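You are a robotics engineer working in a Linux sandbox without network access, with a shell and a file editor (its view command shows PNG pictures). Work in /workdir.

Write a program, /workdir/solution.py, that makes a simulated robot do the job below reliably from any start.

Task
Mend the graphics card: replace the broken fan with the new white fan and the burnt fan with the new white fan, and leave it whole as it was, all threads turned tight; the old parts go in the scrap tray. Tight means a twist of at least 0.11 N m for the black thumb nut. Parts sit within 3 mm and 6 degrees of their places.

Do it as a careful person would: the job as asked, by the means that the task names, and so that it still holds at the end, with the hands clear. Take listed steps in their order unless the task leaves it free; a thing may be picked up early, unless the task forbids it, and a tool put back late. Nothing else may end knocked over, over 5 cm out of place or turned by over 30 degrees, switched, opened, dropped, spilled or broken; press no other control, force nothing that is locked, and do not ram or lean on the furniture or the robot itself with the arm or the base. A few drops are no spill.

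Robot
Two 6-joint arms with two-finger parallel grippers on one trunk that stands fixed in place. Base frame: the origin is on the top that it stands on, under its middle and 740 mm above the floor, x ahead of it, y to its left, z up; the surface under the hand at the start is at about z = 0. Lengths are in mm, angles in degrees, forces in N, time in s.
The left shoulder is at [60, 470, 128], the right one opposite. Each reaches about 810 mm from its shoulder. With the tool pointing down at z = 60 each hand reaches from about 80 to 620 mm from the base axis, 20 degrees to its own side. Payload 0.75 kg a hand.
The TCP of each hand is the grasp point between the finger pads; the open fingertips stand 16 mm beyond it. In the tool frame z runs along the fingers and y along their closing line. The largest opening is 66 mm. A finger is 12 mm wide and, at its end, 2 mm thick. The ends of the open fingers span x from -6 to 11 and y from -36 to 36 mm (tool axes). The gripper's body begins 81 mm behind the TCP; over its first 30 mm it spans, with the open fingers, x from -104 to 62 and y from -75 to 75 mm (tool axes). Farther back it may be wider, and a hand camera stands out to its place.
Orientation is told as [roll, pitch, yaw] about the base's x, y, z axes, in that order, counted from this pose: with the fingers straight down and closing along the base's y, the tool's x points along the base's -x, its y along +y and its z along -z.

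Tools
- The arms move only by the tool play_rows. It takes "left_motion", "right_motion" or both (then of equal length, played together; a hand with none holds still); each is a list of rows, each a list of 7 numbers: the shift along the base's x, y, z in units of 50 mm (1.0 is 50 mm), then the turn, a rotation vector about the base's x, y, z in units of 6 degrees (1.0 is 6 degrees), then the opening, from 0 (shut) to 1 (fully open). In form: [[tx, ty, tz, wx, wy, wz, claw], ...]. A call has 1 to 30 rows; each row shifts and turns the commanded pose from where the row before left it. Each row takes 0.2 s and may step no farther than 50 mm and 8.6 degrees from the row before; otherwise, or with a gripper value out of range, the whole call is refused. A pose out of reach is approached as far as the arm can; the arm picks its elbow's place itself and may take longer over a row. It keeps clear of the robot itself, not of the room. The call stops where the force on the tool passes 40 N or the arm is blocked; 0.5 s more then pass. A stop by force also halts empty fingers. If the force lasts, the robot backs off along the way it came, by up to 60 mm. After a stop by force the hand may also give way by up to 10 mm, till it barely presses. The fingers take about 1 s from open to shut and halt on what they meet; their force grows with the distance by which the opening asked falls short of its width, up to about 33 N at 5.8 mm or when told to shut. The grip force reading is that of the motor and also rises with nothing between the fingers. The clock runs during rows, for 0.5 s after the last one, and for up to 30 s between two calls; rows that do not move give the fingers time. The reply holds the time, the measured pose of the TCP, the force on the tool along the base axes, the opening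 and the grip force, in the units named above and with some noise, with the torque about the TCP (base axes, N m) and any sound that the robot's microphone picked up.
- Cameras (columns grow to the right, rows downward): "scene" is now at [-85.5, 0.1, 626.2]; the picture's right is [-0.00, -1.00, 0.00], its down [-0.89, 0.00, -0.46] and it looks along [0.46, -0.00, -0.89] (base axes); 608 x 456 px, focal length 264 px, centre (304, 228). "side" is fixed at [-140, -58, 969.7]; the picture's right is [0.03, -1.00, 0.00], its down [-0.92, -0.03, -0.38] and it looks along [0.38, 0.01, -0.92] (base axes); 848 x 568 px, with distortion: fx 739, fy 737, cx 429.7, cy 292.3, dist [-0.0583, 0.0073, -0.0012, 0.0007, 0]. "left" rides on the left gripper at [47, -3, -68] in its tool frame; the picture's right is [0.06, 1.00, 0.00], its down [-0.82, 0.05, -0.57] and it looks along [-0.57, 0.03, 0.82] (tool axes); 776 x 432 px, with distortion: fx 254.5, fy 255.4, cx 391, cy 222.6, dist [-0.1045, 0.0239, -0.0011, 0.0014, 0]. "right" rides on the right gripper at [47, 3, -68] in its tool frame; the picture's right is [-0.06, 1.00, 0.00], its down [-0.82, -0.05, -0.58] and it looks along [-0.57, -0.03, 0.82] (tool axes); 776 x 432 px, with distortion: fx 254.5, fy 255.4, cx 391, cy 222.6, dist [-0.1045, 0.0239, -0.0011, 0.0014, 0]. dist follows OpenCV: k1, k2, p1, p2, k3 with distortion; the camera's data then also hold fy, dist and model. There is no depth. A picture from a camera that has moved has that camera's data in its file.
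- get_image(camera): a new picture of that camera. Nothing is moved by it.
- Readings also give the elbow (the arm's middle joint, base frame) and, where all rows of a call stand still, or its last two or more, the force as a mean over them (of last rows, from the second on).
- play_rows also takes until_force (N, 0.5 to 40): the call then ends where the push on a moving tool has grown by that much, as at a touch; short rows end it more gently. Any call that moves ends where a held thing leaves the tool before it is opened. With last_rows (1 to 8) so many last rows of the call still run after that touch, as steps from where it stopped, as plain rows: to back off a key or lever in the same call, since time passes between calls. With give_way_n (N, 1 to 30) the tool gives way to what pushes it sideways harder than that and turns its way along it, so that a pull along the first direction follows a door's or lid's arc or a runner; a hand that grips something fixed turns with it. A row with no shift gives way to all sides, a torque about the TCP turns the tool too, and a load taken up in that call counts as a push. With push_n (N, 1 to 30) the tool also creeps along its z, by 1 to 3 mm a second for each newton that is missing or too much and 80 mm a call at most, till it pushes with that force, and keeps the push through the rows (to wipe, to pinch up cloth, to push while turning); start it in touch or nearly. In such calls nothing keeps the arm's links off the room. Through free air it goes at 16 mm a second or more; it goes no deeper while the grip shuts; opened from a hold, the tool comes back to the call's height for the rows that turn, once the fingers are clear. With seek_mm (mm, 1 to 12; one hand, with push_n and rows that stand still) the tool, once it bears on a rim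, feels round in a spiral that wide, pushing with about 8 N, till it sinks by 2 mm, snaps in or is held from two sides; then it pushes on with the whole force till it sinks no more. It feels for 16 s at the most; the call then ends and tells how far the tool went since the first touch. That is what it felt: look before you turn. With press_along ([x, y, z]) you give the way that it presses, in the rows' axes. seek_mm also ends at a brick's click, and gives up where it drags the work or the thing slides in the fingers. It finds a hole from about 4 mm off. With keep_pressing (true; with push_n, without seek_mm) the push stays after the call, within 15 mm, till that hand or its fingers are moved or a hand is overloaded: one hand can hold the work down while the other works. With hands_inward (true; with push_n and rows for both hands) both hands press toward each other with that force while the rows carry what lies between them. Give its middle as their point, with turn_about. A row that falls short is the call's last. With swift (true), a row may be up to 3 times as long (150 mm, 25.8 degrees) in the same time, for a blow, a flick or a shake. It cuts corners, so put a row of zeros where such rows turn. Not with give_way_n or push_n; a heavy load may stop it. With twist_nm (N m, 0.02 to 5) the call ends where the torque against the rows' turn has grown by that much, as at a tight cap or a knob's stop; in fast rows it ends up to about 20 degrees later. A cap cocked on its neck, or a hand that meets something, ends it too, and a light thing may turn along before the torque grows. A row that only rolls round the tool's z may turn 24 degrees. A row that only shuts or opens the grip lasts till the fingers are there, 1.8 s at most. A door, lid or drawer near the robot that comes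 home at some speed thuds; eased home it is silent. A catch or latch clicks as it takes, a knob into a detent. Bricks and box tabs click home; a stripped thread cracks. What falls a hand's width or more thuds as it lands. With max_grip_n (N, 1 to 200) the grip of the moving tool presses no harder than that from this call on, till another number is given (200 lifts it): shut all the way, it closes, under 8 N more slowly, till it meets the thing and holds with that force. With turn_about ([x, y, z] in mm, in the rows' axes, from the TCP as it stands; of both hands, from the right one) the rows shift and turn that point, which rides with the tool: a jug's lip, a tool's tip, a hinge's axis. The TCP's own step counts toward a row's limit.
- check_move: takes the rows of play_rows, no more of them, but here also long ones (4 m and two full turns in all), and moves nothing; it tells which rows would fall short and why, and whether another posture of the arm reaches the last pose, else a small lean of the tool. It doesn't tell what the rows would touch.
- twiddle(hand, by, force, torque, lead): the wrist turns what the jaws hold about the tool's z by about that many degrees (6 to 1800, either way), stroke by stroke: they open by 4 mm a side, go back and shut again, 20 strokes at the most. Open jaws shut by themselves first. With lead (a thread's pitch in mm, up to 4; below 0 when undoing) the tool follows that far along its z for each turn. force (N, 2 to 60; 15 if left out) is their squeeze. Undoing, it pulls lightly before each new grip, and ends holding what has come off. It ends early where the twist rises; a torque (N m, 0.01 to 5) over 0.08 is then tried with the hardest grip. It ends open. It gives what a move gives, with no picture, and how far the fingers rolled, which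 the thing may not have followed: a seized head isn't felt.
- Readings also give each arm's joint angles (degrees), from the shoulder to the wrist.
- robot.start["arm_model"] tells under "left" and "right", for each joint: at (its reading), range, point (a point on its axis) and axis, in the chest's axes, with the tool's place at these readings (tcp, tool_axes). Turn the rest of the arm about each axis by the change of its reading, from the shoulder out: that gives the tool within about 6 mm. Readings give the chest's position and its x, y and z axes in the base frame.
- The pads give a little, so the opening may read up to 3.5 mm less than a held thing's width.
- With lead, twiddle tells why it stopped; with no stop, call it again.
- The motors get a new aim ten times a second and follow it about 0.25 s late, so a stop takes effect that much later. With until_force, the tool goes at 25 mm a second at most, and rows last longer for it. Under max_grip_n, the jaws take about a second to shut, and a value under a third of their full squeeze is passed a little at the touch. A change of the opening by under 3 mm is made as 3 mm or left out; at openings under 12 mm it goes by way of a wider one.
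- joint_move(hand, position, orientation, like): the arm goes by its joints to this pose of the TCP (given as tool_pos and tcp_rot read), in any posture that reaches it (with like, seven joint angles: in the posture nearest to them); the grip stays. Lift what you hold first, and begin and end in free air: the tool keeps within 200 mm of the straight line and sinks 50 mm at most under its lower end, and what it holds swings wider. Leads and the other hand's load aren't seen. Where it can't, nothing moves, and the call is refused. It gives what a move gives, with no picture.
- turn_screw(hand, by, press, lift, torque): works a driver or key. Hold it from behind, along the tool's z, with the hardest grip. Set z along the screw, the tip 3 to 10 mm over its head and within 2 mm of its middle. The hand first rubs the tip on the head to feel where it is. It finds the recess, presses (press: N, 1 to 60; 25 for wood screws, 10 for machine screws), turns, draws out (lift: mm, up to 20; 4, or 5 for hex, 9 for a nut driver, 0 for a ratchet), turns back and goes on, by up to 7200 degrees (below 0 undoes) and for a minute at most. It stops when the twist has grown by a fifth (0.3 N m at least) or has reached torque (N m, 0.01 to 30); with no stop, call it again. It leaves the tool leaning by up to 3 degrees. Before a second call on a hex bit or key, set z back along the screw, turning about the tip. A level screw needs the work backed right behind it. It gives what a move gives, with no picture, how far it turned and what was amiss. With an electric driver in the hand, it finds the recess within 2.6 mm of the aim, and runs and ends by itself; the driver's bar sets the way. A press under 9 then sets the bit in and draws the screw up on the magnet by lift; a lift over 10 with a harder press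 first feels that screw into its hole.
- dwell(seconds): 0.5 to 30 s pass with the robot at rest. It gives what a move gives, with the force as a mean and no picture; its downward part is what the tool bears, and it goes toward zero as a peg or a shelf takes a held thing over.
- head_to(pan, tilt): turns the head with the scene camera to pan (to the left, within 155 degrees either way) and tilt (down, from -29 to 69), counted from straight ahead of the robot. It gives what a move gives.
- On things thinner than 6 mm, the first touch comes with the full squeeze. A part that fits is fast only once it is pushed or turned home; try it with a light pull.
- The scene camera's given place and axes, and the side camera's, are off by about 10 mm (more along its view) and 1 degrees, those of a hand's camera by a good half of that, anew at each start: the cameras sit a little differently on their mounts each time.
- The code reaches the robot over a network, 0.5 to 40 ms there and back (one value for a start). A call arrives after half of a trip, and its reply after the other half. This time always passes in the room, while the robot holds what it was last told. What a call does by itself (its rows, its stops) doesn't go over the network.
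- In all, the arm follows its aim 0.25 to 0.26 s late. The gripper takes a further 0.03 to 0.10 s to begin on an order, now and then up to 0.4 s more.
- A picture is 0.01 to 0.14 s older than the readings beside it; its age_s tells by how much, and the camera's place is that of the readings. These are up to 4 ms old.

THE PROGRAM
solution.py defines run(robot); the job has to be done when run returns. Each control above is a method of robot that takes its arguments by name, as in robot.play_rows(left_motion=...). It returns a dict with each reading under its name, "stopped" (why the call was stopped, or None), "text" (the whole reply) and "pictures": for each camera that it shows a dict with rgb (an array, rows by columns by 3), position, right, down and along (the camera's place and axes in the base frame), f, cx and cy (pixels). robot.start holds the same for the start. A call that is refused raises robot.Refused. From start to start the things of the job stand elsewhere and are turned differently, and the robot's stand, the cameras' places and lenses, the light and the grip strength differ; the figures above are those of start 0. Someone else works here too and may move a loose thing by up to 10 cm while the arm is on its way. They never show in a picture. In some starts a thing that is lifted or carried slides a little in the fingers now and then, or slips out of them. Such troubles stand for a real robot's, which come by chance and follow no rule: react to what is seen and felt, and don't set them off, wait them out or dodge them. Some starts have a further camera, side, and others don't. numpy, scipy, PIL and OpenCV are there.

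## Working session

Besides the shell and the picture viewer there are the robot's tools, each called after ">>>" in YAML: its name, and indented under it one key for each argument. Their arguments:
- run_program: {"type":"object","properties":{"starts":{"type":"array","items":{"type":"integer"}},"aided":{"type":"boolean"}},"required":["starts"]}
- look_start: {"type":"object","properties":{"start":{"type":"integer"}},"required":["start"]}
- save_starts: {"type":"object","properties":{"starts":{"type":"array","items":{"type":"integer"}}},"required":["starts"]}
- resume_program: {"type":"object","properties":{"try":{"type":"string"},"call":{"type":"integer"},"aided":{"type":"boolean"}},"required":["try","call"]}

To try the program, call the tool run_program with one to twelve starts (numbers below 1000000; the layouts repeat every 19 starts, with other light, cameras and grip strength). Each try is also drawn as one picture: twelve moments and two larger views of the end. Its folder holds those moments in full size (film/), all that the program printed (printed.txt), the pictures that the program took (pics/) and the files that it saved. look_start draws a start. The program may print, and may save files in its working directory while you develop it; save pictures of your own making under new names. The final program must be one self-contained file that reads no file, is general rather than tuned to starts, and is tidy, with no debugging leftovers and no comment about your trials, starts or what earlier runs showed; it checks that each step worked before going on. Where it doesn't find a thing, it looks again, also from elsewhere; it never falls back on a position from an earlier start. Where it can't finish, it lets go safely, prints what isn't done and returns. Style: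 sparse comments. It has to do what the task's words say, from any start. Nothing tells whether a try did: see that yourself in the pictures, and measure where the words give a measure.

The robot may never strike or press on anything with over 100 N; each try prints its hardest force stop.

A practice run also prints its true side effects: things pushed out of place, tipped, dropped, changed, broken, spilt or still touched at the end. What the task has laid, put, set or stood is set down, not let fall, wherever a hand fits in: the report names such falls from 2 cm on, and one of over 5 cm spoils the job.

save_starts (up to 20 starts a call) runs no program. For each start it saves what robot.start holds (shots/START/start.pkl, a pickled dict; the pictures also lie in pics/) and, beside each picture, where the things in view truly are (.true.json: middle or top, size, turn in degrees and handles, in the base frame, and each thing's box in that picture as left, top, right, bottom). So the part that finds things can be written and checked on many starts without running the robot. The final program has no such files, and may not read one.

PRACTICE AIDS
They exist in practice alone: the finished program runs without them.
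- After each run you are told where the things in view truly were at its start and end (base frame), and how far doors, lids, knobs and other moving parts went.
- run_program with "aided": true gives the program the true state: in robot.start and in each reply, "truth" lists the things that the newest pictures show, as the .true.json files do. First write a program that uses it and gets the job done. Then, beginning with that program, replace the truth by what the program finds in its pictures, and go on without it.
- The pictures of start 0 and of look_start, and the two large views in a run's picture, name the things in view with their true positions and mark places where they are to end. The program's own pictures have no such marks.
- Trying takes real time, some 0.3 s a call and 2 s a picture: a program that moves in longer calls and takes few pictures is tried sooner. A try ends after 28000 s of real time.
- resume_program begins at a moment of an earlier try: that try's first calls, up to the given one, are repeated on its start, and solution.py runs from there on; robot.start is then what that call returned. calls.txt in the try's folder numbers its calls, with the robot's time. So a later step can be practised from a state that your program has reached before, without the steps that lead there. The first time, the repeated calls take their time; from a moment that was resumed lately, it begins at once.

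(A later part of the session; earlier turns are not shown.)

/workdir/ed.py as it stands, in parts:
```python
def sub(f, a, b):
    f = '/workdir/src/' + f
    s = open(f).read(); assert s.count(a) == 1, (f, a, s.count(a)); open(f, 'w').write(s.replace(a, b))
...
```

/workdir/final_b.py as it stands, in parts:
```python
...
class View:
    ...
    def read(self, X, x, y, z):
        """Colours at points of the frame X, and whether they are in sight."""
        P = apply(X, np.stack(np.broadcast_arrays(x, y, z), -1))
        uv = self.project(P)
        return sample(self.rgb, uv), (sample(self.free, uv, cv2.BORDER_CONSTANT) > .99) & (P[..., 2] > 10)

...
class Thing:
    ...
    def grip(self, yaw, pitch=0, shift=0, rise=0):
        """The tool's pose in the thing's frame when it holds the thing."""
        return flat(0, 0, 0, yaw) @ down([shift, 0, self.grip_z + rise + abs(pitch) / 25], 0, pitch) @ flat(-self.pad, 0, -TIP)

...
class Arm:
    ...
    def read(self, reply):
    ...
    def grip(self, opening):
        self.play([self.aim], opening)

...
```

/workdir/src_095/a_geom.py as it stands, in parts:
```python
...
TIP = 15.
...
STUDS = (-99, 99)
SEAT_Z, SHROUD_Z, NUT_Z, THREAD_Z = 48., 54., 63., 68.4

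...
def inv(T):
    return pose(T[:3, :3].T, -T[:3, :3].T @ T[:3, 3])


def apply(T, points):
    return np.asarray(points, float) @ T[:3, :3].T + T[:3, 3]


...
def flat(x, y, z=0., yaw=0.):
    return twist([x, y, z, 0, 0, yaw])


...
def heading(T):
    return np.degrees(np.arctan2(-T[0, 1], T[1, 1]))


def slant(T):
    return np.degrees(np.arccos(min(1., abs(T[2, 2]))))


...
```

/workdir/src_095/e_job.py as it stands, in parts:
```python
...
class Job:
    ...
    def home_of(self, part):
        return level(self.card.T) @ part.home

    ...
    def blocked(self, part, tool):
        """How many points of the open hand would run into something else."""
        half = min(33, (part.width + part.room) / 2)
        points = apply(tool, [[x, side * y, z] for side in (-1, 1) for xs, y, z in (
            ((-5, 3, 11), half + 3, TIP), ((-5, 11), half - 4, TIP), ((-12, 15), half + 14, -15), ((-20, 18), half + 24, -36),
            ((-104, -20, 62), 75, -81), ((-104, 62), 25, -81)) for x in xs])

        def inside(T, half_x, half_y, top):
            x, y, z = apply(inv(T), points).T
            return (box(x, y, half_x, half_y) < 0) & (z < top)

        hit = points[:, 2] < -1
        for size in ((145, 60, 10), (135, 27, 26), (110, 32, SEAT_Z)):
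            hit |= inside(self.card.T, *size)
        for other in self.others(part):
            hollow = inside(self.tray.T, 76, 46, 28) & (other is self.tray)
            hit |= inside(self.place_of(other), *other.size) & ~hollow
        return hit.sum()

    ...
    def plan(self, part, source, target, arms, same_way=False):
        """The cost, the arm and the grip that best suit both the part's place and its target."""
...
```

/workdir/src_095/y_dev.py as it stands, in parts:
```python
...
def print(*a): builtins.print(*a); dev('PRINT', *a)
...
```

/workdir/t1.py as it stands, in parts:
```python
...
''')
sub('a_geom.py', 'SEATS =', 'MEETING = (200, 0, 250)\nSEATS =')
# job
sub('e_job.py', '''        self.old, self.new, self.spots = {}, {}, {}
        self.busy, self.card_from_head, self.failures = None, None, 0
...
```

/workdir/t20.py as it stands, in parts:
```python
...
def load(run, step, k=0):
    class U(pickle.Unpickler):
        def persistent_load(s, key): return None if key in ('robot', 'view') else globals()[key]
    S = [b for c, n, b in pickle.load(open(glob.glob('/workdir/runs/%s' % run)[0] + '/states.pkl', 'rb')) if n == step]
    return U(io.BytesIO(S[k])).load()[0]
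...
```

>>> run_program:
  starts: [212,213,214,215,216,217,218,219,220,221,222,223]

```text
start 212: the program ran to its end; ended at 775 s after 615 calls; force stops 0; side effects: none; picture: runs/095_start212/film.png
truly, at the start (base frame, mm): clamped graphics card middle [221.0, 21.0, 36.0], turned -110.0 degrees; white fan middle [224.0, 326.0, 10.0], turned -98.0 degrees; white fan middle [221.0, 21.0, 54.0], turned -110.0 degrees; white fan middle [211.0, 243.0, 10.0], turned -98.0 degrees; red shroud middle [221.0, 21.0, 59.0], turned -110.0 degrees; black thumb nut middle [255.0, 115.0, 72.0], turned -110.0 degrees; black thumb nut middle [188.0, -72.0, 72.0], turned -110.0 degrees; broken fan middle [241.0, 76.0, 54.0], turned -110.0 degrees; burnt fan middle [202.0, -33.0, 54.0], turned -110.0 degrees; vga scrap top [251.0, -284.0, 4.0], turned -80.0 degrees; graphics card leaflet middle [461.0, 130.0, 133.0], turned -86.0 degrees; scrap tray middle [251.0, -284.0, 14.0], turned -80.0 degrees; spares tray middle [218.0, 285.0, 6.0], turned -98.0 degrees
truly, at the end (base frame, mm): clamped graphics card middle [221.0, 21.0, 36.0], turned -110.0 degrees; white fan middle [241.0, 76.0, 54.0], turned -110.0 degrees; white fan middle [221.0, 21.0, 54.0], turned -110.0 degrees; white fan middle [202.0, -34.0, 54.0], turned -110.0 degrees; red shroud middle [221.0, 21.0, 59.0], turned -110.0 degrees; black thumb nut middle [254.0, 115.0, 72.0], turned -93.0 degrees; black thumb nut middle [188.0, -72.0, 72.0], turned -42.0 degrees; broken fan middle [244.0, -249.0, 10.0], turned -80.0 degrees; burnt fan middle [258.0, -321.0, 10.0], turned -80.0 degrees; vga scrap top [251.0, -284.0, 4.0], turned -80.0 degrees; yellow cloth middle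 [293.0, -587.0, 18.0], its own corners [[178.0, -602.0, 2.0], [280.0, -582.0, 1.0], [345.0, -509.0, 6.0], [255.0, -639.0, 2.0]], 22% lying open; scrap tray middle [251.0, -284.0, 14.0], turned -80.0 degrees; spares tray middle [218.0, 285.0, 6.0], turned -98.0 degrees; orange staff t-shirt middle [327.0, 697.0, 48.0], its own corners (two of the hem, then the upper outer ends) [[336.0, 603.0, 8.0], [308.0, 707.0, 6.0], [457.0, 617.0, 16.0], [268.0, 628.0, 5.0]], the middle of its top edge [360.0, 808.0, 8.0], 12% lying open; wash basket middle [350.0, 705.0, 35.0], turned -90.0 degrees; graphics card leaflet middle [461.0, 130.0, 133.0], turned -86.0 degrees
The graphics card is mended.

start 213: the program ran to its end; ended at 878 s after 706 calls; force stops 0; side effects: none; picture: runs/095_start213/film.png
truly, at the start (base frame, mm): clamped graphics card middle [138.0, -31.0, 36.0], turned -90.0 degrees; white fan middle [212.0, 361.0, 10.0], turned -95.0 degrees; white fan middle [138.0, -31.0, 54.0], turned -90.0 degrees; white fan middle [205.0, 277.0, 10.0], turned -95.0 degrees; red shroud middle [138.0, -31.0, 59.0], turned -90.0 degrees; black thumb nut middle [137.0, 68.0, 72.0], turned -90.0 degrees; black thumb nut middle [138.0, -130.0, 72.0], turned -90.0 degrees; broken fan middle [137.0, 27.0, 54.0], turned -90.0 degrees; burnt fan middle [138.0, -89.0, 54.0], turned -90.0 degrees; vga scrap top [207.0, -299.0, 4.0], turned -108.0 degrees; orange staff t-shirt middle [327.0, 647.0, 48.0], its own corners (two of the hem, then the upper outer ends) [[336.0, 553.0, 8.0], [308.0, 657.0, 6.0], [457.0, 567.0, 16.0], [268.0, 578.0, 5.0]], the middle of its top edge [360.0, 758.0, 8.0], 12% lying open; wash basket middle [350.0, 655.0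, 35.0], turned -90.0 degrees; spares tray middle [209.0, 319.0, 6.0], turned -95.0 degrees; scrap tray middle [207.0, -299.0, 14.0], turned -108.0 degrees; graphics card leaflet middle [400.0, 112.0, 133.0], turned -85.0 degrees; yellow cloth middle [293.0, -637.0, 18.0], its own corners [[178.0, -652.0, 2.0], [280.0, -632.0, 1.0], [345.0, -559.0, 6.0], [255.0, -689.0, 2.0]], 22% lying open
truly, at the end (base frame, mm): clamped graphics card middle [138.0, -31.0, 36.0], turned -90.0 degrees; white fan middle [137.0, 27.0, 54.0], turned -89.0 degrees; white fan middle [138.0, -31.0, 54.0], turned -90.0 degrees; white fan middle [138.0, -89.0, 54.0], turned -90.0 degrees; red shroud middle [138.0, -30.0, 59.0], turned -89.0 degrees; black thumb nut middle [137.0, 68.0, 72.0], turned -29.0 degrees; black thumb nut middle [138.0, -130.0, 72.0], turned 11.0 degrees; broken fan middle [221.0, -261.0, 10.0], turned -108.0 degrees; burnt fan middle [197.0, -333.0, 10.0], turned -108.0 degrees; vga scrap top [207.0, -298.0, 4.0], turned -108.0 degrees; orange staff t-shirt middle [327.0, 647.0, 48.0], its own corners (two of the hem, then the upper outer ends) [[336.0, 553.0, 8.0], [308.0, 657.0, 6.0], [457.0, 567.0, 16.0], [268.0, 578.0, 5.0]], the middle of its top edge [360.0, 758.0, 8.0], 12% lying open; spares tray middle [209.0, 319.0, 6.0], turned -95.0 degrees; scrap tray middle [207.0, -298.0, 14.0], turned -108.0 degrees; yellow cloth middle [293.0, -637.0, 18.0], its own corners [[178.0, -652.0, 2.0], [280.0, -632.0, 1.0], [345.0, -559.0, 6.0], [255.0, -689.0, 2.0]], 22% lying open; wash basket middle [350.0, 655.0, 35.0], turned -90.0 degrees; graphics card leaflet middle [400.0, 112.0, 133.0], turned -85.0 degrees
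put_on_shroud: the shroud slipped out of the fingers
The graphics card is mended.

start 214: the program ran to its end; ended at 827 s after 651 calls; force stops 0; side effects: none; picture: runs/095_start214/film.png
truly, at the start (base frame, mm): clamped graphics card middle [158.0, -24.0, 36.0], turned -96.0 degrees; white fan middle [194.0, 311.0, 10.0], turned -96.0 degrees; white fan middle [158.0, -24.0, 54.0], turned -96.0 degrees; white fan middle [203.0, 227.0, 10.0], turned 165.0 degrees; red shroud middle [158.0, -24.0, 59.0], turned -96.0 degrees; black thumb nut middle [168.0, 75.0, 72.0], turned -96.0 degrees; black thumb nut middle [148.0, -122.0, 72.0], turned -96.0 degrees; broken fan middle [164.0, 34.0, 54.0], turned -96.0 degrees; burnt fan middle [152.0, -82.0, 54.0], turned -96.0 degrees; vga scrap top [192.0, -297.0, 4.0], turned -113.0 degrees; orange staff t-shirt middle [327.0, 647.0, 48.0], its own corners (two of the hem, then the upper outer ends) [[336.0, 553.0, 8.0], [308.0, 657.0, 6.0], [457.0, 567.0, 16.0], [268.0, 578.0, 5.0]], the middle of its top edge [360.0, 758.0, 8.0], 12% lying open; scrap tray middle [192.0, -297.0, 14.0], turned -113.0 degrees; wash basket middle [350.0, 655.0, 35.0], turned -90.0 degrees; yellow cloth middle [293.0, -637.0, 18.0], its own corners [[178.0, -652.0, 2.0], [280.0, -632.0, 1.0], [345.0, -559.0, 6.0], [255.0, -689.0, 2.0]], 22% lying open; graphics card leaflet middle [427.0, 120.0, 133.0], turned -108.0 degrees; spares tray middle [190.0, 269.0, 6.0], turned -96.0 degrees
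truly, at the end (base frame, mm): clamped graphics card middle [158.0, -24.0, 36.0], turned -96.0 degrees; white fan middle [164.0, 33.0, 54.0], turned -96.0 degrees; white fan middle [158.0, -24.0, 54.0], turned -96.0 degrees; white fan middle [152.0, -82.0, 54.0], turned -96.0 degrees; red shroud middle [157.0, -23.0, 59.0], turned -96.0 degrees; black thumb nut middle [168.0, 75.0, 72.0], turned -47.0 degrees; black thumb nut middle [148.0, -122.0, 72.0], turned -4.0 degrees; broken fan middle [207.0, -259.0, 10.0], turned -113.0 degrees; burnt fan middle [174.0, -335.0, 10.0], turned -113.0 degrees; vga scrap top [192.0, -297.0, 4.0], turned -113.0 degrees; orange staff t-shirt middle [327.0, 647.0, 48.0], its own corners (two of the hem, then the upper outer ends) [[336.0, 553.0, 8.0], [308.0, 657.0, 6.0], [457.0, 567.0, 16.0], [268.0, 578.0, 5.0]], the middle of its top edge [360.0, 758.0, 8.0], 12% lying open; scrap tray middle [192.0, -297.0, 14.0], turned -113.0 degrees; yellow cloth middle [293.0, -637.0, 18.0], its own corners [[178.0, -652.0, 2.0], [280.0, -632.0, 1.0], [345.0, -559.0, 6.0], [255.0, -689.0, 2.0]], 22% lying open; wash basket middle [350.0, 655.0, 35.0], turned -90.0 degrees; spares tray middle [190.0, 269.0, 6.0], turned -96.0 degrees; graphics card leaflet middle [427.0, 120.0, 133.0], turned -108.0 degrees
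The graphics card is mended.

start 215: the program ran to its end; ended at 771 s after 615 calls; force stops 0; side effects: none; picture: runs/095_start215/film.png
truly, at the start (base frame, mm): clamped graphics card middle [222.0, -61.0, 36.0], turned -78.0 degrees; white fan middle [208.0, 263.0, 10.0], turned -97.0 degrees; white fan middle [222.0, -61.0, 54.0], turned -78.0 degrees; white fan middle [197.0, 179.0, 10.0], turned -97.0 degrees; red shroud middle [222.0, -61.0, 59.0], turned -78.0 degrees; black thumb nut middle [202.0, 35.0, 72.0], turned -78.0 degrees; black thumb nut middle [242.0, -158.0, 72.0], turned -78.0 degrees; broken fan middle [210.0, -5.0, 54.0], turned -78.0 degrees; burnt fan middle [234.0, -118.0, 54.0], turned -78.0 degrees; vga scrap top [238.0, -354.0, 4.0], turned -69.0 degrees; orange staff t-shirt middle [327.0, 597.0, 48.0], its own corners (two of the hem, then the upper outer ends) [[336.0, 503.0, 8.0], [308.0, 607.0, 6.0], [457.0, 517.0, 16.0], [268.0, 528.0, 5.0]], the middle of its top edge [360.0, 708.0, 8.0], 12% lying open; scrap tray middle [238.0, -354.0, 14.0], turned -69.0 degrees; wash basket middle [350.0, 605.0, 35.0], turned -90.0 degrees; graphics card leaflet middle [488.0, 14.0, 133.0], turned -98.0 degrees; spares tray middle [203.0, 221.0, 6.0], turned -97.0 degrees
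truly, at the end (base frame, mm): clamped graphics card middle [222.0, -61.0, 36.0], turned -78.0 degrees; white fan middle [210.0, -5.0, 54.0], turned -78.0 degrees; white fan middle [222.0, -61.0, 54.0], turned -78.0 degrees; white fan middle [234.0, -119.0, 54.0], turned -78.0 degrees; red shroud middle [221.0, -61.0, 59.0], turned -78.0 degrees; black thumb nut middle [202.0, 35.0, 72.0], turned -13.0 degrees; black thumb nut middle [242.0, -158.0, 72.0], turned 30.0 degrees; broken fan middle [229.0, -318.0, 10.0], turned -69.0 degrees; burnt fan middle [248.0, -387.0, 10.0], turned -69.0 degrees; vga scrap top [238.0, -354.0, 4.0], turned -69.0 degrees; orange staff t-shirt middle [327.0, 597.0, 48.0], its own corners (two of the hem, then the upper outer ends) [[336.0, 503.0, 8.0], [308.0, 607.0, 6.0], [457.0, 517.0, 16.0], [268.0, 528.0, 5.0]], the middle of its top edge [360.0, 708.0, 8.0], 12% lying open; scrap tray middle [238.0, -354.0, 14.0], turned -69.0 degrees; wash basket middle [350.0, 605.0, 35.0], turned -90.0 degrees; yellow cloth middle [293.0, -687.0, 18.0], its own corners [[178.0, -702.0, 2.0], [280.0, -682.0, 1.0], [345.0, -609.0, 6.0], [255.0, -739.0, 2.0]], 22% lying open; spares tray middle [203.0, 221.0, 6.0], turned -97.0 degrees
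The graphics card is mended.

start 216: the program ran to its end; ended at 807 s after 645 calls; force stops 0; side effects: none; picture: runs/095_start216/film.png
truly, at the start (base frame, mm): clamped graphics card middle [180.0, 147.0, 36.0], turned -113.0 degrees; white fan middle [239.0, 466.0, 10.0], turned -88.0 degrees; white fan middle [180.0, 147.0, 54.0], turned -113.0 degrees; white fan middle [242.0, 382.0, 10.0], turned -88.0 degrees; red shroud middle [180.0, 147.0, 59.0], turned -113.0 degrees; black thumb nut middle [219.0, 238.0, 72.0], turned -113.0 degrees; black thumb nut middle [142.0, 56.0, 72.0], turned -113.0 degrees; broken fan middle [203.0, 200.0, 54.0], turned -113.0 degrees; burnt fan middle [158.0, 93.0, 54.0], turned -113.0 degrees; vga scrap top [182.0, -180.0, 4.0], turned -83.0 degrees; yellow cloth middle [293.0, -487.0, 18.0], its own corners [[178.0, -502.0, 2.0], [280.0, -482.0, 1.0], [345.0, -409.0, 6.0], [255.0, -539.0, 2.0]], 22% lying open; graphics card leaflet middle [450.0, 253.0, 133.0], turned -78.0 degrees; spares tray middle [240.0, 424.0, 6.0], turned -88.0 degrees; scrap tray middle [182.0, -180.0, 14.0], turned -83.0 degrees
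truly, at the end (base frame, mm): clamped graphics card middle [180.0, 147.0, 36.0], turned -113.0 degrees; white fan middle [202.0, 200.0, 54.0], turned -113.0 degrees; white fan middle [180.0, 147.0, 54.0], turned -113.0 degrees; white fan middle [157.0, 93.0, 54.0], turned -113.0 degrees; red shroud middle [179.0, 147.0, 59.0], turned -113.0 degrees; black thumb nut middle [218.0, 238.0, 72.0], turned -89.0 degrees; black thumb nut middle [141.0, 56.0, 72.0], turned -73.0 degrees; broken fan middle [178.0, -146.0, 10.0], turned -83.0 degrees; burnt fan middle [187.0, -218.0, 10.0], turned -83.0 degrees; vga scrap top [182.0, -180.0, 4.0], turned -83.0 degrees; yellow cloth middle [293.0, -487.0, 18.0], its own corners [[178.0, -502.0, 2.0], [280.0, -482.0, 1.0], [345.0, -409.0, 6.0], [255.0, -539.0, 2.0]], 22% lying open; spares tray middle [240.0, 424.0, 6.0], turned -88.0 degrees; graphics card leaflet middle [450.0, 253.0, 133.0], turned -78.0 degrees; scrap tray middle [182.0, -180.0, 14.0], turned -83.0 degrees; orange staff t-shirt middle [327.0, 797.0, 48.0], its own corners (two of the hem, then the upper outer ends) [[336.0, 703.0, 8.0], [308.0, 807.0, 6.0], [457.0, 717.0, 16.0], [268.0, 728.0, 5.0]], the middle of its top edge [360.0, 908.0, 8.0], 12% lying open; wash basket middle [350.0, 805.0, 35.0], turned -90.0 degrees
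The graphics card is mended.

start 217: the program ran to its end; ended at 848 s after 685 calls; force stops 0; side effects: none; picture: runs/095_start217/film.png
truly, at the start (base frame, mm): clamped graphics card middle [223.0, 162.0, 36.0], turned -81.0 degrees; white fan middle [239.0, 488.0, 10.0], turned -27.0 degrees; white fan middle [223.0, 162.0, 54.0], turned -81.0 degrees; white fan middle [226.0, 404.0, 10.0], turned -90.0 degrees; red shroud middle [223.0, 162.0, 59.0], turned -81.0 degrees; black thumb nut middle [208.0, 260.0, 72.0], turned -81.0 degrees; black thumb nut middle [238.0, 64.0, 72.0], turned -81.0 degrees; broken fan middle [214.0, 219.0, 54.0], turned -81.0 degrees; burnt fan middle [232.0, 105.0, 54.0], turned -81.0 degrees; vga scrap top [249.0, -144.0, 4.0], turned -79.0 degrees; scrap tray middle [249.0, -144.0, 14.0], turned -79.0 degrees; graphics card leaflet middle [488.0, 141.0, 133.0], turned -102.0 degrees; spares tray middle [226.0, 446.0, 6.0], turned -90.0 degrees
truly, at the end (base frame, mm): clamped graphics card middle [222.0, 162.0, 36.0], turned -81.0 degrees; white fan middle [214.0, 219.0, 54.0], turned -81.0 degrees; white fan middle [222.0, 162.0, 54.0], turned -81.0 degrees; white fan middle [232.0, 105.0, 54.0], turned -81.0 degrees; red shroud middle [223.0, 161.0, 59.0], turned -82.0 degrees; black thumb nut middle [207.0, 260.0, 72.0], turned -51.0 degrees; black thumb nut middle [238.0, 64.0, 72.0], turned -27.0 degrees; broken fan middle [241.0, -112.0, 10.0], turned -79.0 degrees; burnt fan middle [255.0, -182.0, 10.0], turned -78.0 degrees; vga scrap top [249.0, -144.0, 4.0], turned -79.0 degrees; yellow cloth middle [293.0, -487.0, 18.0], its own corners [[178.0, -502.0, 2.0], [280.0,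 -482.0, 1.0], [345.0, -409.0, 6.0], [255.0, -539.0, 2.0]], 22% lying open; spares tray middle [227.0, 446.0, 6.0], turned -91.0 degrees; graphics card leaflet middle [488.0, 141.0, 133.0], turned -102.0 degrees; scrap tray middle [249.0, -144.0, 14.0], turned -79.0 degrees; orange staff t-shirt middle [327.0, 797.0, 48.0], its own corners (two of the hem, then the upper outer ends) [[336.0, 703.0, 8.0], [308.0, 807.0, 6.0], [457.0, 717.0, 16.0], [268.0, 728.0, 5.0]], the middle of its top edge [360.0, 908.0, 8.0], 12% lying open; wash basket middle [350.0, 805.0, 35.0], turned -90.0 degrees
fit_fan: something is in the way of the hand
The graphics card is mended.

start 218: the program ran to its end; ended at 810 s after 636 calls; force stops 0; side effects: none; picture: runs/095_start218/film.png
truly, at the start (base frame, mm): clamped graphics card middle [215.0, -56.0, 36.0], turned -83.0 degrees; white fan middle [182.0, 294.0, 10.0], turned -88.0 degrees; white fan middle [215.0, -56.0, 54.0], turned -83.0 degrees; white fan middle [184.0, 210.0, 10.0], turned -88.0 degrees; red shroud middle [215.0, -56.0, 59.0], turned -83.0 degrees; black thumb nut middle [203.0, 42.0, 72.0], turned -83.0 degrees; black thumb nut middle [226.0, -154.0, 72.0], turned -83.0 degrees; broken fan middle [208.0, 2.0, 54.0], turned -83.0 degrees; burnt fan middle [221.0, -113.0, 54.0], turned -83.0 degrees; vga scrap top [250.0, -376.0, 4.0], turned -62.0 degrees; orange staff t-shirt middle [327.0, 597.0, 48.0], its own corners (two of the hem, then the upper outer ends) [[336.0, 503.0, 8.0], [308.0, 607.0, 6.0], [457.0, 517.0, 16.0], [268.0, 528.0, 5.0]], the middle of its top edge [360.0, 708.0, 8.0], 12% lying open; wash basket middle [350.0, 605.0, 35.0], turned -90.0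 degrees; scrap tray middle [250.0, -376.0, 14.0], turned -62.0 degrees; spares tray middle [183.0, 252.0, 6.0], turned -88.0 degrees; graphics card leaflet middle [490.0, -44.0, 133.0], turned -89.0 degrees
truly, at the end (base frame, mm): clamped graphics card middle [214.0, -56.0, 36.0], turned -84.0 degrees; white fan middle [208.0, 1.0, 54.0], turned -84.0 degrees; white fan middle [214.0, -56.0, 54.0], turned -84.0 degrees; white fan middle [221.0, -114.0, 54.0], turned -84.0 degrees; red shroud middle [215.0, -55.0, 59.0], turned -83.0 degrees; black thumb nut middle [203.0, 42.0, 72.0], turned -21.0 degrees; black thumb nut middle [226.0, -154.0, 72.0], turned 22.0 degrees; broken fan middle [232.0, -344.0, 10.0], turned -62.0 degrees; burnt fan middle [271.0, -409.0, 10.0], turned 118.0 degrees; vga scrap top [250.0, -376.0, 4.0], turned -62.0 degrees; scrap tray middle [250.0, -376.0, 14.0], turned -62.0 degrees; orange staff t-shirt middle [327.0, 597.0, 48.0], its own corners (two of the hem, then the upper outer ends) [[336.0, 503.0, 8.0], [308.0, 607.0, 6.0], [457.0, 517.0, 16.0], [268.0, 528.0, 5.0]], the middle of its top edge [360.0, 708.0, 8.0], 12% lying open; wash basket middle [350.0, 605.0, 35.0], turned -90.0 degrees; spares tray middle [183.0, 252.0, 6.0], turned -88.0 degrees; yellow cloth middle [293.0, -687.0, 18.0], its own corners [[178.0, -702.0, 2.0], [280.0, -682.0, 1.0], [345.0, -609.0, 6.0], [255.0, -739.0, 2.0]], 22% lying open
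The graphics card is mended.

start 219: the program ran to its end; ended at 871 s after 714 calls; force stops 0; side effects: none; picture: runs/095_start219/film.png
truly, at the start (base frame, mm): clamped graphics card middle [170.0, 123.0, 36.0], turned -103.0 degrees; white fan middle [254.0, 428.0, 10.0], turned 154.0 degrees; white fan middle [170.0, 123.0, 54.0], turned -103.0 degrees; white fan middle [201.0, 365.0, 10.0], turned -120.0 degrees; red shroud middle [170.0, 123.0, 59.0], turned -103.0 degrees; black thumb nut middle [194.0, 219.0, 72.0], turned -103.0 degrees; black thumb nut middle [147.0, 27.0, 72.0], turned -103.0 degrees; broken fan middle [184.0, 179.0, 54.0], turned -103.0 degrees; burnt fan middle [157.0, 67.0, 54.0], turned -103.0 degrees; vga scrap top [234.0, -152.0, 4.0], turned -57.0 degrees; scrap tray middle [234.0, -152.0, 14.0], turned -57.0 degrees; graphics card leaflet middle [465.0, 155.0, 133.0], turned -83.0 degrees; spares tray middle [222.0, 401.0, 6.0], turned -120.0 degrees; orange staff t-shirt middle [327.0, 797.0, 48.0], its own corners (two of the hem, then the upper outer ends) [[336.0, 703.0, 8.0], [308.0, 807.0, 6.0], [457.0, 717.0, 16.0], [268.0, 728.0, 5.0]], the middle of its top edge [360.0, 908.0, 8.0], 12% lying open; wash basket middle [350.0, 805.0, 35.0], turned -90.0 degrees
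truly, at the end (base frame, mm): clamped graphics card middle [170.0, 123.0, 36.0], turned -103.0 degrees; white fan middle [184.0, 179.0, 54.0], turned -103.0 degrees; white fan middle [170.0, 123.0, 54.0], turned -103.0 degrees; white fan middle [157.0, 66.0, 54.0], turned -104.0 degrees; red shroud middle [170.0, 122.0, 59.0], turned -104.0 degrees; black thumb nut middle [193.0, 219.0, 72.0], turned -68.0 degrees; black thumb nut middle [147.0, 27.0, 72.0], turned -83.0 degrees; broken fan middle [213.0, -122.0, 10.0], turned -57.0 degrees; burnt fan middle [254.0, -185.0, 10.0], turned -57.0 degrees; vga scrap top [234.0, -152.0, 4.0], turned -57.0 degrees; yellow cloth middle [293.0, -487.0, 18.0], its own corners [[178.0, -502.0, 2.0], [280.0, -482.0, 1.0], [345.0, -409.0, 6.0], [255.0, -539.0, 2.0]], 22% lying open; spares tray middle [222.0, 401.0, 6.0], turned -120.0 degrees; graphics card leaflet middle [465.0, 155.0, 133.0], turned -83.0 degrees; scrap tray middle [234.0, -152.0, 14.0], turned -57.0 degrees; orange staff t-shirt middle [327.0, 797.0, 48.0], its own corners (two of the hem, then the upper outer ends) [[336.0, 703.0, 8.0], [308.0, 807.0, 6.0], [457.0, 717.0, 16.0], [268.0, 728.0, 5.0]], the middle of its top edge [360.0, 908.0, 8.0], 12% lying open; wash basket middle [350.0, 805.0, 35.0], turned -90.0 degrees
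The graphics card is mended.

start 220: the program ran to its end; ended at 834 s after 682 calls; force stops 0; side effects: none; picture: runs/095_start220/film.png
truly, at the start (base frame, mm): clamped graphics card middle [248.0, 30.0, 36.0], turned -101.0 degrees; white fan middle [214.0, 385.0, 10.0], turned -64.0 degrees; white fan middle [248.0, 30.0, 54.0], turned -101.0 degrees; white fan middle [251.0, 310.0, 10.0], turned -64.0 degrees; red shroud middle [248.0, 30.0, 59.0], turned -101.0 degrees; black thumb nut middle [266.0, 127.0, 72.0], turned -101.0 degrees; black thumb nut middle [230.0, -68.0, 72.0], turned -101.0 degrees; broken fan middle [259.0, 87.0, 54.0], turned -101.0 degrees; burnt fan middle [237.0, -27.0, 54.0], turned -101.0 degrees; vga scrap top [214.0, -249.0, 4.0], turned -60.0 degrees; graphics card leaflet middle [485.0, 36.0, 133.0], turned -81.0 degrees; scrap tray middle [214.0, -249.0, 14.0], turned -60.0 degrees; spares tray middle [233.0, 347.0, 6.0], turned -64.0 degrees
truly, at the end (base frame, mm): clamped graphics card middle [248.0, 30.0, 36.0], turned -101.0 degrees; white fan middle [258.0, 87.0, 54.0], turned -101.0 degrees; white fan middle [248.0, 30.0, 54.0], turned -101.0 degrees; white fan middle [237.0, -28.0, 54.0], turned -101.0 degrees; red shroud middle [247.0, 30.0, 59.0], turned -101.0 degrees; black thumb nut middle [266.0, 127.0, 72.0], turned -78.0 degrees; black thumb nut middle [229.0, -67.0, 72.0], turned -30.0 degrees; broken fan middle [198.0, -211.0, 10.0], turned -60.0 degrees; burnt fan middle [232.0, -283.0, 10.0], turned -59.0 degrees; vga scrap top [214.0, -249.0, 4.0], turned -60.0 degrees; yellow cloth middle [293.0, -587.0, 18.0], its own corners [[178.0, -602.0, 2.0], [280.0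, -582.0, 1.0], [345.0, -509.0, 6.0], [255.0, -639.0, 2.0]], 22% lying open; spares tray middle [233.0, 347.0, 6.0], turned -64.0 degrees; scrap tray middle [214.0, -249.0, 14.0], turned -60.0 degrees; orange staff t-shirt middle [327.0, 697.0, 48.0], its own corners (two of the hem, then the upper outer ends) [[336.0, 603.0, 8.0], [308.0, 707.0, 6.0], [457.0, 617.0, 16.0], [268.0, 628.0, 5.0]], the middle of its top edge [360.0, 808.0, 8.0], 12% lying open; wash basket middle [350.0, 705.0, 35.0], turned -90.0 degrees
The graphics card is mended.

start 221: the program ran to its end; ended at 793 s after 626 calls; force stops 0; side effects: none; picture: runs/095_start221/film.png
truly, at the start (base frame, mm): clamped graphics card middle [158.0, 28.0, 36.0], turned -94.0 degrees; white fan middle [187.0, 343.0, 10.0], turned -91.0 degrees; white fan middle [158.0, 28.0, 54.0], turned -94.0 degrees; white fan middle [186.0, 259.0, 10.0], turned -91.0 degrees; red shroud middle [158.0, 28.0, 59.0], turned -94.0 degrees; black thumb nut middle [164.0, 127.0, 72.0], turned -94.0 degrees; black thumb nut middle [151.0, -71.0, 72.0], turned -94.0 degrees; broken fan middle [162.0, 86.0, 54.0], turned -94.0 degrees; burnt fan middle [154.0, -30.0, 54.0], turned -94.0 degrees; vga scrap top [216.0, -259.0, 4.0], turned -69.0 degrees; graphics card leaflet middle [427.0, 95.0, 133.0], turned -72.0 degrees; scrap tray middle [216.0, -259.0, 14.0], turned -69.0 degrees; spares tray middle [186.0, 301.0, 6.0], turned -91.0 degrees; yellow cloth middle [293.0, -587.0, 18.0], its own corners [[178.0, -602.0, 2.0], [280.0, -582.0, 1.0], [345.0, -509.0, 6.0], [255.0, -639.0, 2.0]], 22% lying open
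truly, at the end (base frame, mm): clamped graphics card middle [158.0, 28.0, 36.0], turned -94.0 degrees; white fan middle [162.0, 85.0, 54.0], turned -94.0 degrees; white fan middle [158.0, 28.0, 54.0], turned -94.0 degrees; white fan middle [154.0, -30.0, 54.0], turned -94.0 degrees; red shroud middle [158.0, 28.0, 59.0], turned -94.0 degrees; black thumb nut middle [164.0, 126.0, 72.0], turned -58.0 degrees; black thumb nut middle [151.0, -71.0, 72.0], turned 3.0 degrees; broken fan middle [203.0, -225.0, 10.0], turned -70.0 degrees; burnt fan middle [232.0, -293.0, 10.0], turned -69.0 degrees; vga scrap top [216.0, -258.0, 4.0], turned -69.0 degrees; yellow cloth middle [293.0, -587.0, 18.0], its own corners [[178.0, -602.0, 2.0], [280.0, -582.0, 1.0], [345.0, -509.0, 6.0], [255.0, -639.0, 2.0]], 22% lying open; spares tray middle [186.0, 301.0, 6.0], turned -91.0 degrees; scrap tray middle [216.0, -258.0, 14.0], turned -69.0 degrees; orange staff t-shirt middle [327.0, 697.0, 48.0], its own corners (two of the hem, then the upper outer ends) [[336.0, 603.0, 8.0], [308.0, 707.0, 6.0], [457.0, 617.0, 16.0], [268.0, 628.0, 5.0]], the middle of its top edge [360.0, 808.0, 8.0], 12% lying open; wash basket middle [350.0, 705.0, 35.0], turned -90.0 degrees; graphics card leaflet middle [427.0, 95.0, 133.0], turned -72.0 degrees
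The graphics card is mended.

start 222: the program ran to its end; ended at 782 s after 620 calls; force stops 0; side effects: none; picture: runs/095_start222/film.png
truly, at the start (base frame, mm): clamped graphics card middle [191.0, 23.0, 36.0], turned -81.0 degrees; white fan middle [196.0, 369.0, 10.0], turned -82.0 degrees; white fan middle [191.0, 23.0, 54.0], turned -81.0 degrees; white fan middle [208.0, 286.0, 10.0], turned -82.0 degrees; red shroud middle [191.0, 23.0, 59.0], turned -81.0 degrees; black thumb nut middle [176.0, 121.0, 72.0], turned -81.0 degrees; black thumb nut middle [206.0, -75.0, 72.0], turned -81.0 degrees; broken fan middle [182.0, 80.0, 54.0], turned -81.0 degrees; burnt fan middle [200.0, -34.0, 54.0], turned -81.0 degrees; vga scrap top [207.0, -289.0, 4.0], turned -119.0 degrees; graphics card leaflet middle [437.0, 11.0, 133.0], turned -85.0 degrees; scrap tray middle [207.0, -289.0, 14.0], turned -119.0 degrees; spares tray middle [202.0, 328.0, 6.0], turned -82.0 degrees
truly, at the end (base frame, mm): clamped graphics card middle [191.0, 23.0, 36.0], turned -81.0 degrees; white fan middle [183.0, 80.0, 54.0], turned -81.0 degrees; white fan middle [191.0, 23.0, 54.0], turned -81.0 degrees; white fan middle [200.0, -35.0, 54.0], turned -82.0 degrees; red shroud middle [191.0, 22.0, 59.0], turned -82.0 degrees; black thumb nut middle [176.0, 121.0, 72.0], turned -21.0 degrees; black thumb nut middle [206.0, -75.0, 72.0], turned 36.0 degrees; broken fan middle [226.0, -257.0, 10.0], turned -119.0 degrees; burnt fan middle [191.0, -321.0, 10.0], turned -119.0 degrees; vga scrap top [207.0, -289.0, 4.0], turned -119.0 degrees; yellow cloth middle [293.0, -587.0, 18.0], its own corners [[178.0, -602.0, 2.0], [280.0, -582.0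, 1.0], [345.0, -509.0, 6.0], [255.0, -639.0, 2.0]], 22% lying open; spares tray middle [202.0, 328.0, 6.0], turned -82.0 degrees; scrap tray middle [207.0, -289.0, 14.0], turned -119.0 degrees; orange staff t-shirt middle [327.0, 697.0, 48.0], its own corners (two of the hem, then the upper outer ends) [[336.0, 603.0, 8.0], [308.0, 707.0, 6.0], [457.0, 617.0, 16.0], [268.0, 628.0, 5.0]], the middle of its top edge [360.0, 808.0, 8.0], 12% lying open; wash basket middle [350.0, 705.0, 35.0], turned -90.0 degrees
The graphics card is mended.

start 223: the program ran to its end; ended at 814 s after 658 calls; force stops 0; side effects: none; picture: runs/095_start223/film.png
truly, at the start (base frame, mm): clamped graphics card middle [170.0, -12.0, 36.0], turned -78.0 degrees; white fan middle [234.0, 300.0, 10.0], turned -83.0 degrees; white fan middle [170.0, -12.0, 54.0], turned -78.0 degrees; white fan middle [244.0, 217.0, 10.0], turned -83.0 degrees; red shroud middle [170.0, -12.0, 59.0], turned -78.0 degrees; black thumb nut middle [149.0, 85.0, 72.0], turned -78.0 degrees; black thumb nut middle [191.0, -109.0, 72.0], turned -78.0 degrees; broken fan middle [157.0, 44.0, 54.0], turned -78.0 degrees; burnt fan middle [182.0, -69.0, 54.0], turned -78.0 degrees; vga scrap top [220.0, -303.0, 4.0], turned -83.0 degrees; graphics card leaflet middle [432.0, 4.0, 133.0], turned -96.0 degrees; scrap tray middle [220.0, -303.0, 14.0], turned -83.0 degrees; spares tray middle [239.0, 259.0, 6.0], turned -83.0 degrees
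truly, at the end (base frame, mm): clamped graphics card middle [170.0, -12.0, 36.0], turned -78.0 degrees; white fan middle [157.0, 44.0, 54.0], turned -77.0 degrees; white fan middle [170.0, -12.0, 54.0], turned -78.0 degrees; white fan middle [182.0, -69.0, 54.0], turned -78.0 degrees; red shroud middle [169.0, -12.0, 59.0], turned -77.0 degrees; black thumb nut middle [148.0, 84.0, 72.0], turned -11.0 degrees; black thumb nut middle [191.0, -109.0, 72.0], turned 26.0 degrees; broken fan middle [215.0, -264.0, 10.0], turned -83.0 degrees; burnt fan middle [221.0, -337.0, 10.0], turned -84.0 degrees; vga scrap top [220.0, -303.0, 4.0], turned -83.0 degrees; scrap tray middle [220.0, -303.0, 14.0], turned -83.0 degrees; orange staff t-shirt middle [327.0, 647.0, 48.0], its own corners (two of the hem, then the upper outer ends) [[336.0, 553.0, 8.0], [308.0, 657.0, 6.0], [457.0, 567.0, 16.0], [268.0, 578.0, 5.0]], the middle of its top edge [360.0, 758.0, 8.0], 12% lying open; yellow cloth middle [293.0, -637.0, 18.0], its own corners [[178.0, -652.0, 2.0], [280.0, -632.0, 1.0], [345.0, -559.0, 6.0], [255.0, -689.0, 2.0]], 22% lying open; spares tray middle [239.0, 259.0, 6.0], turned -83.0 degrees; wash basket middle [350.0, 655.0, 35.0], turned -90.0 degrees
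The graphics card is mended.
```

```bash
cd /workdir; ls runs/095_start217 runs/095_start217/pics | head -30; cat runs/095_start217/printed.txt; grep -B14 -A6 "in the way" runs/083_start84/dev.txt | cut -c1-200; cat ins.py | head -30
```

```text
runs/095_start217:
calls.txt
film
film.png
pics
printed.txt
solution.py

runs/095_start217/pics:
000_left.json
000_left.png
000_right.json
000_right.png
000_scene.json
000_scene.png
000_side.json
000_side.png
003_left.json
003_left.png
007_right.json
007_right.png
009_scene.json
009_scene.png
011_right.json
011_right.png
014_right.json
014_right.png
016_right.json
016_right.png
018_right.json
fit_fan: something is in the way of the hand
The graphics card is mended.
   in tray -34.3 -0.0
STEP fit_fan broken t 326.2
   call 245
   candidates new fan [(0.93, [207.0, 368.0]), (0.91, [217.0, 448.0]), (0.9, [230.0, 150.0]), (0.73, [235.0, -122.0]), (0.48, [405.0, -57.0])]
   plan 25 left yaw 90 pitch 21 [0. 8.]
   look #39 left graphics card [(0.97, [-0.0, -1.0, 0.0, 0.0])] [(92, 1.0, 0.2)] off [ 0.2 -0.3  0.6 -0.7  1.1 -1.8] T [218.  164.5   0.  -80.9   0. ]
   look #40 left graphics card [(1.0, [0.0, 0.0, 0.0, 0.0])] [(101, 0.96, 0.1)] off [ 0.2 -0.3  0.6 -0.7  1.  -1.8] T [218.2 164.5   0.  -80.9   0. ]
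   look #41 left new fan [(0.97, [29.0, 32.0, 0.0, -45.0]), (0.91, [-40.0, -20.0, 0.0, 18.0])] [(40, 1.0, 0.7), (40, 1.0, 0.5)] off [ 0.2 -0.3  0.5 -0.7  1.  -1.8] T [ 220.9  404.3    3.5 -179.9    0.
   look #42 left new fan [(1.0, [0.0, 0.0, 0.0, 0.0])] [(40, 1.0, 0.4)] off [ 0.2 -0.3  0.4 -0.7  1.  -1.8] T [ 221.   404.4    3.6 -179.9    0.1]
   plan 41 left yaw 0 pitch 24 [9. 0.]
   look #43 left new fan [(0.99, [-1.0, 0.0, 0.0, 0.0])] [(40, 1.0, 0.3)] off [ 0.2 -0.3  0.5 -0.7  1.  -1.8] T [220.8 405.    3.8 -90.    0.1]
   settle 2 [ 0.09 -0.31 -1.12  0.12  0.07  0.02]
   FORCE 347.0 [-9.2, 14.7, 29.7]
   FORCE 348.1 [-3.3, 9.2, 20.4]
PRINT fit_fan: something is in the way of the hand
STEP fit_fan broken t 350.8
   call 263
   candidates new fan [(0.93, [227.0, 452.0]), (0.88, [240.0, 152.0]), (0.88, [215.0, 372.0]), (0.74, [243.0, -120.0]), (0.45, [415.0, -57.0])]
   plan 19 left yaw 90 pitch 15 [0. 7.]
   look #45 left graphics card [(1.0, [0.0, 0.0, 0.0, 0.0])] [(96, 1.0, 0.2)] off [ 0.2 -0.3  0.6 -0.8  1.2 -1.8] T [218.  165.3   0.  -80.9   0. ]
   look #46 left graphics card [(0.99, [0.0, 0.0, 0.0, 0.0])] [(96, 0.95, 0.1)] off [ 0.2 -0.3  0.6 -0.8  1.1 -1.8] T [218.2 165.1   0.  -80.9   0. ]
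import sys, glob, re, numpy as np
np.set_printoptions(precision=1, suppress=True, linewidth=200)
def vec(l): return np.array(re.search(r'\[([^\]]*)\]', l).group(1).split(), float)
for pat in sys.argv[1:]:
  for d in sorted(glob.glob('/workdir/runs/%s' % pat)):
    out = []; step = None; overs = []
    for l in open(d + '/dev.txt'):
        s = l.strip()
        if s.startswith('STEP'): step = s.split()[1]; overs = []
        if step != 'fit_fan': continue
        if s.startswith('plan'): hand = s.split()[2][0] + ' p' + s.split()[6]
        if s.startswith('over'): overs.append(vec(s))
        if 'does not go' in s: out.append('X')
        if s.startswith('fan miss') and overs:
            m = vec(s); o = overs[-1]
            out.append('%s n%d o%s e%s' % (hand, len(overs), o[:3], o[:2] - m[:2]))
    print(d.split('/')[-1][:3], d.split('start')[-1], ' | '.join(out))
```

View /workdir/runs/095_start217/film.png

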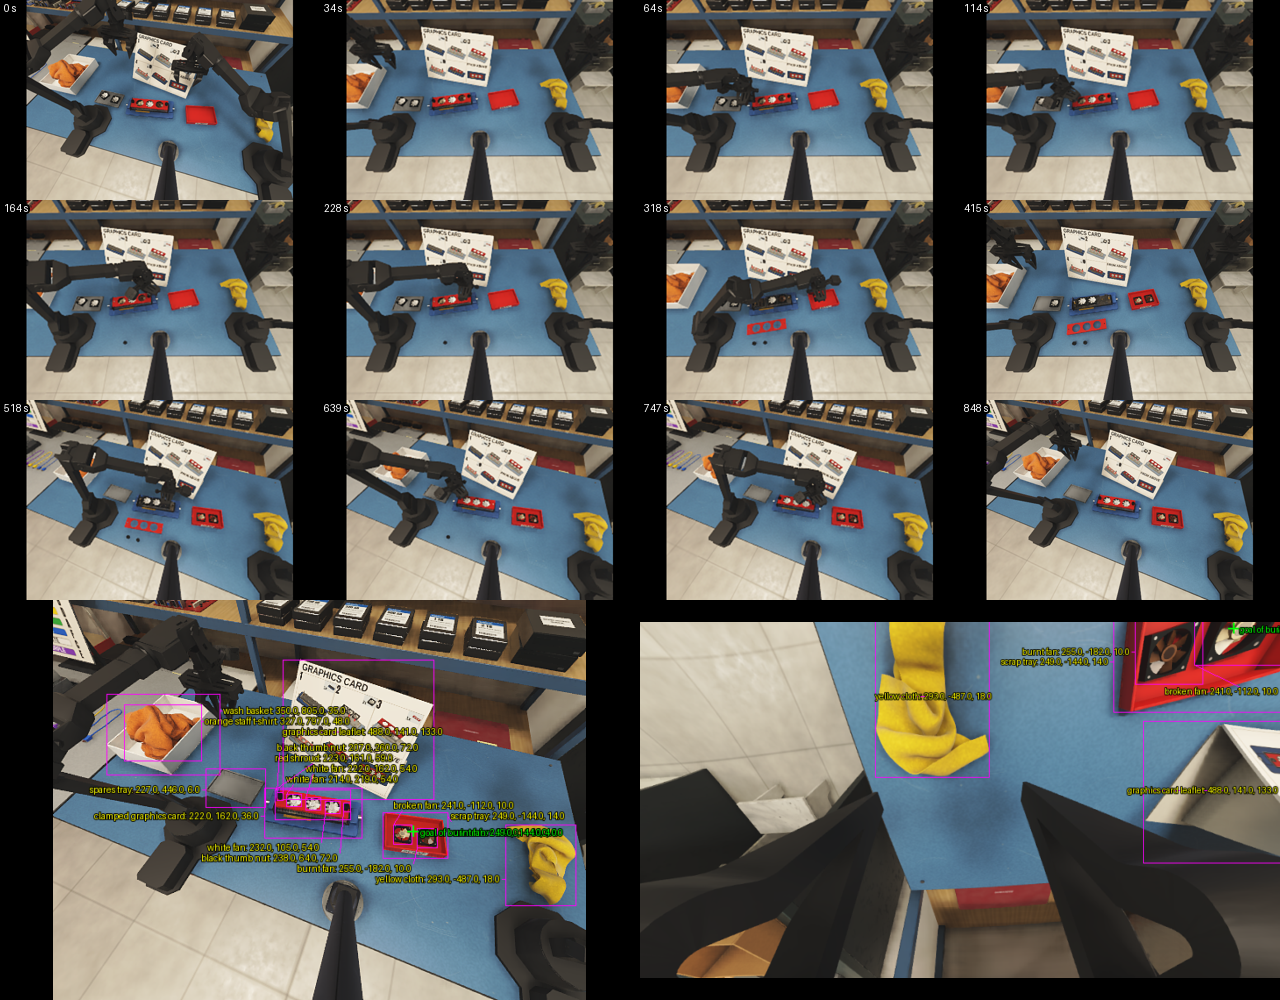

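```bash
cd /workdir && python3 - <<'E'
exec(open('ed.py').read())
sub('e_job.py', '''        points = apply(tool, [[x, side * y, z] for side in (-1, 1) for xs, y, z in (
            ((-5, 3, 11), half + 3, TIP), ((-5, 11), half - 4, TIP), ((-12, 15), half + 14, -15), ((-20, 18), half + 24, -36),
            ((-104, -20, 62), 75, -81), ((-104, 62), 25, -81)) for x in xs])
''', '''        hand = np.array([[x, side * y, z] for side in (-1, 1) for xs, y, z in (
            ((-5, 3, 11), half + 3, TIP), ((-5, 11), half - 4, TIP), ((-12, 15), half + 14, -15), ((-20, 18), half + 24, -36),
            ((-104, -20, 62), 75, -81), ((-104, 62), 25, -81)) for x in xs])
        points, body = apply(tool, hand), hand[:, 2] < -80
''')
sub('e_job.py', "        hit = points[:, 2] < -1\n", "        hit = (points[:, 2] < -1) | body & inside(self.card.T, 112, 32, STUD_TOP + 5)\n")
sub('a_geom.py', "SEAT_Z, SHROUD_Z, NUT_Z, THREAD_Z = 48., 54., 63., 68.4", "SEAT_Z, SHROUD_Z, NUT_Z, THREAD_Z, STUD_TOP = 48., 54., 63., 68.4, 73.")
E
python3 t19.py | tail -19 | cut -c1-2,47-92,139-190
cat > t21.py <<'E'
exec(open('t20.py').read().split("if __name__")[0])
job = load('083_start84', 'fit_fan'); fan = job.new['broken']; arm = job.arms[0]
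fan.T = flat(220.8, 405, 3.8, -90); g = fan.grip(0, 24)
print('body corners in card frame', apply(inv(job.card.T) @ fan.T @ g, [[-104, y, -81] for y in (-25, 0, 25)]).round(), job.blocked(fan, fan.T @ g))
c, _, g = job.plan(fan, fan.T, job.home_of(fan), [arm], True); print(c, heading(g), slant(g))
E
python3 t21.py; python3 build.py
```

```text
 0  0 | l c  3 pitch  0 wrong   0 el 143 tw  -39-45 cr  0 | l c 24 pitch 12 wrong   0 el 126 tw -134
 1  0 | l c 30 pitch  0 wrong   0 el 152 tw  -87 26 cr  0 | l c  6 pitch  0 wrong   0 el 148 tw  -62
 2  0 | l c  9 pitch  0 wrong   0 el 148 tw  -98 14 cr  0 | l c  7 pitch  0 wrong   0 el 147 tw  -74
 3  0 | l c  5 pitch  0 wrong   0 el 144 tw  -56-41 cr  0 | l c  4 pitch  0 wrong   0 el 133 tw  -41
 4  0 | l c 14 pitch  8 wrong   0 el 147 tw  -44-45 cr  0 | l c  7 pitch  3 wrong   0 el 141 tw  -45
 5  0 | l c  4 pitch  0 wrong   0 el 146 tw  -45 43 cr  0 | l c 13 pitch  0 wrong   0 el 132 tw -135
 6  0 | l c  4 pitch  0 wrong   0 el 137 tw  -42-50 cr  0 | l c 18 pitch 15 wrong   0 el 133 tw  -50
 7  0 | l c 25 pitch  0 wrong   0 el 152 tw  -85 27 cr  0 | l c  6 pitch  0 wrong   0 el 147 tw  -61
 8  0 | l c  6 pitch  3 wrong   0 el 149 tw  -29 19 cr  0 | l c 29 pitch 17 wrong   0 el 146 tw  -39
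 9  0 | l c  3 pitch  0 wrong   0 el 145 tw  -32-39 cr  0 | l c 17 pitch 15 wrong   0 el 141 tw  -39
10  0 | l c 45 pitch  8 wrong   0 el 143 tw  169  5 cr  0 | l c 31 pitch 12 wrong   0 el 151 tw  -58
11  0 | l c 12 pitch  6 wrong   0 el 149 tw  -28-23 cr  0 | l c  2 pitch  0 wrong   0 el 138 tw  -23
12  0 | l c 16 pitch 12 wrong   0 el 145 tw  -31-31 cr  0 | l c  3 pitch  0 wrong   0 el 139 tw  -31
13  0 | l c 25 pitch 20 wrong   0 el 143 tw  -23-30 cr  0 | l c  3 pitch  0 wrong   0 el 141 tw  -30
14  0 | l c  3 pitch  0 wrong   0 el 139 tw  -38-28 cr  0 | l c  2 pitch  0 wrong   0 el 125 tw  -28
15  0 | l c  9 pitch  6 wrong   0 el 148 tw  -30-25 cr  0 | l c  2 pitch  0 wrong   0 el 137 tw  -25
16  0 | l c  5 pitch  0 wrong   0 el 128 tw  -56  2 cr  0 | r c 24 pitch 23 wrong   0 el  49 tw    2
17  0 | l c  8 pitch  0 wrong   0 el 149 tw  -81 29 cr  0 | l c  5 pitch  0 wrong   0 el 144 tw  -58
18  0 | l c  3 pitch  0 wrong   0 el 142 tw  -35-13 cr  0 | r c 30 pitch 29 wrong   0 el  46 tw  -13
body corners in card frame [[-106.   -6.   52.]
 [-102.   19.   52.]
 [ -98.   43.   52.]] 1
47.72101953481499 -0.0 15.000000000000018
```

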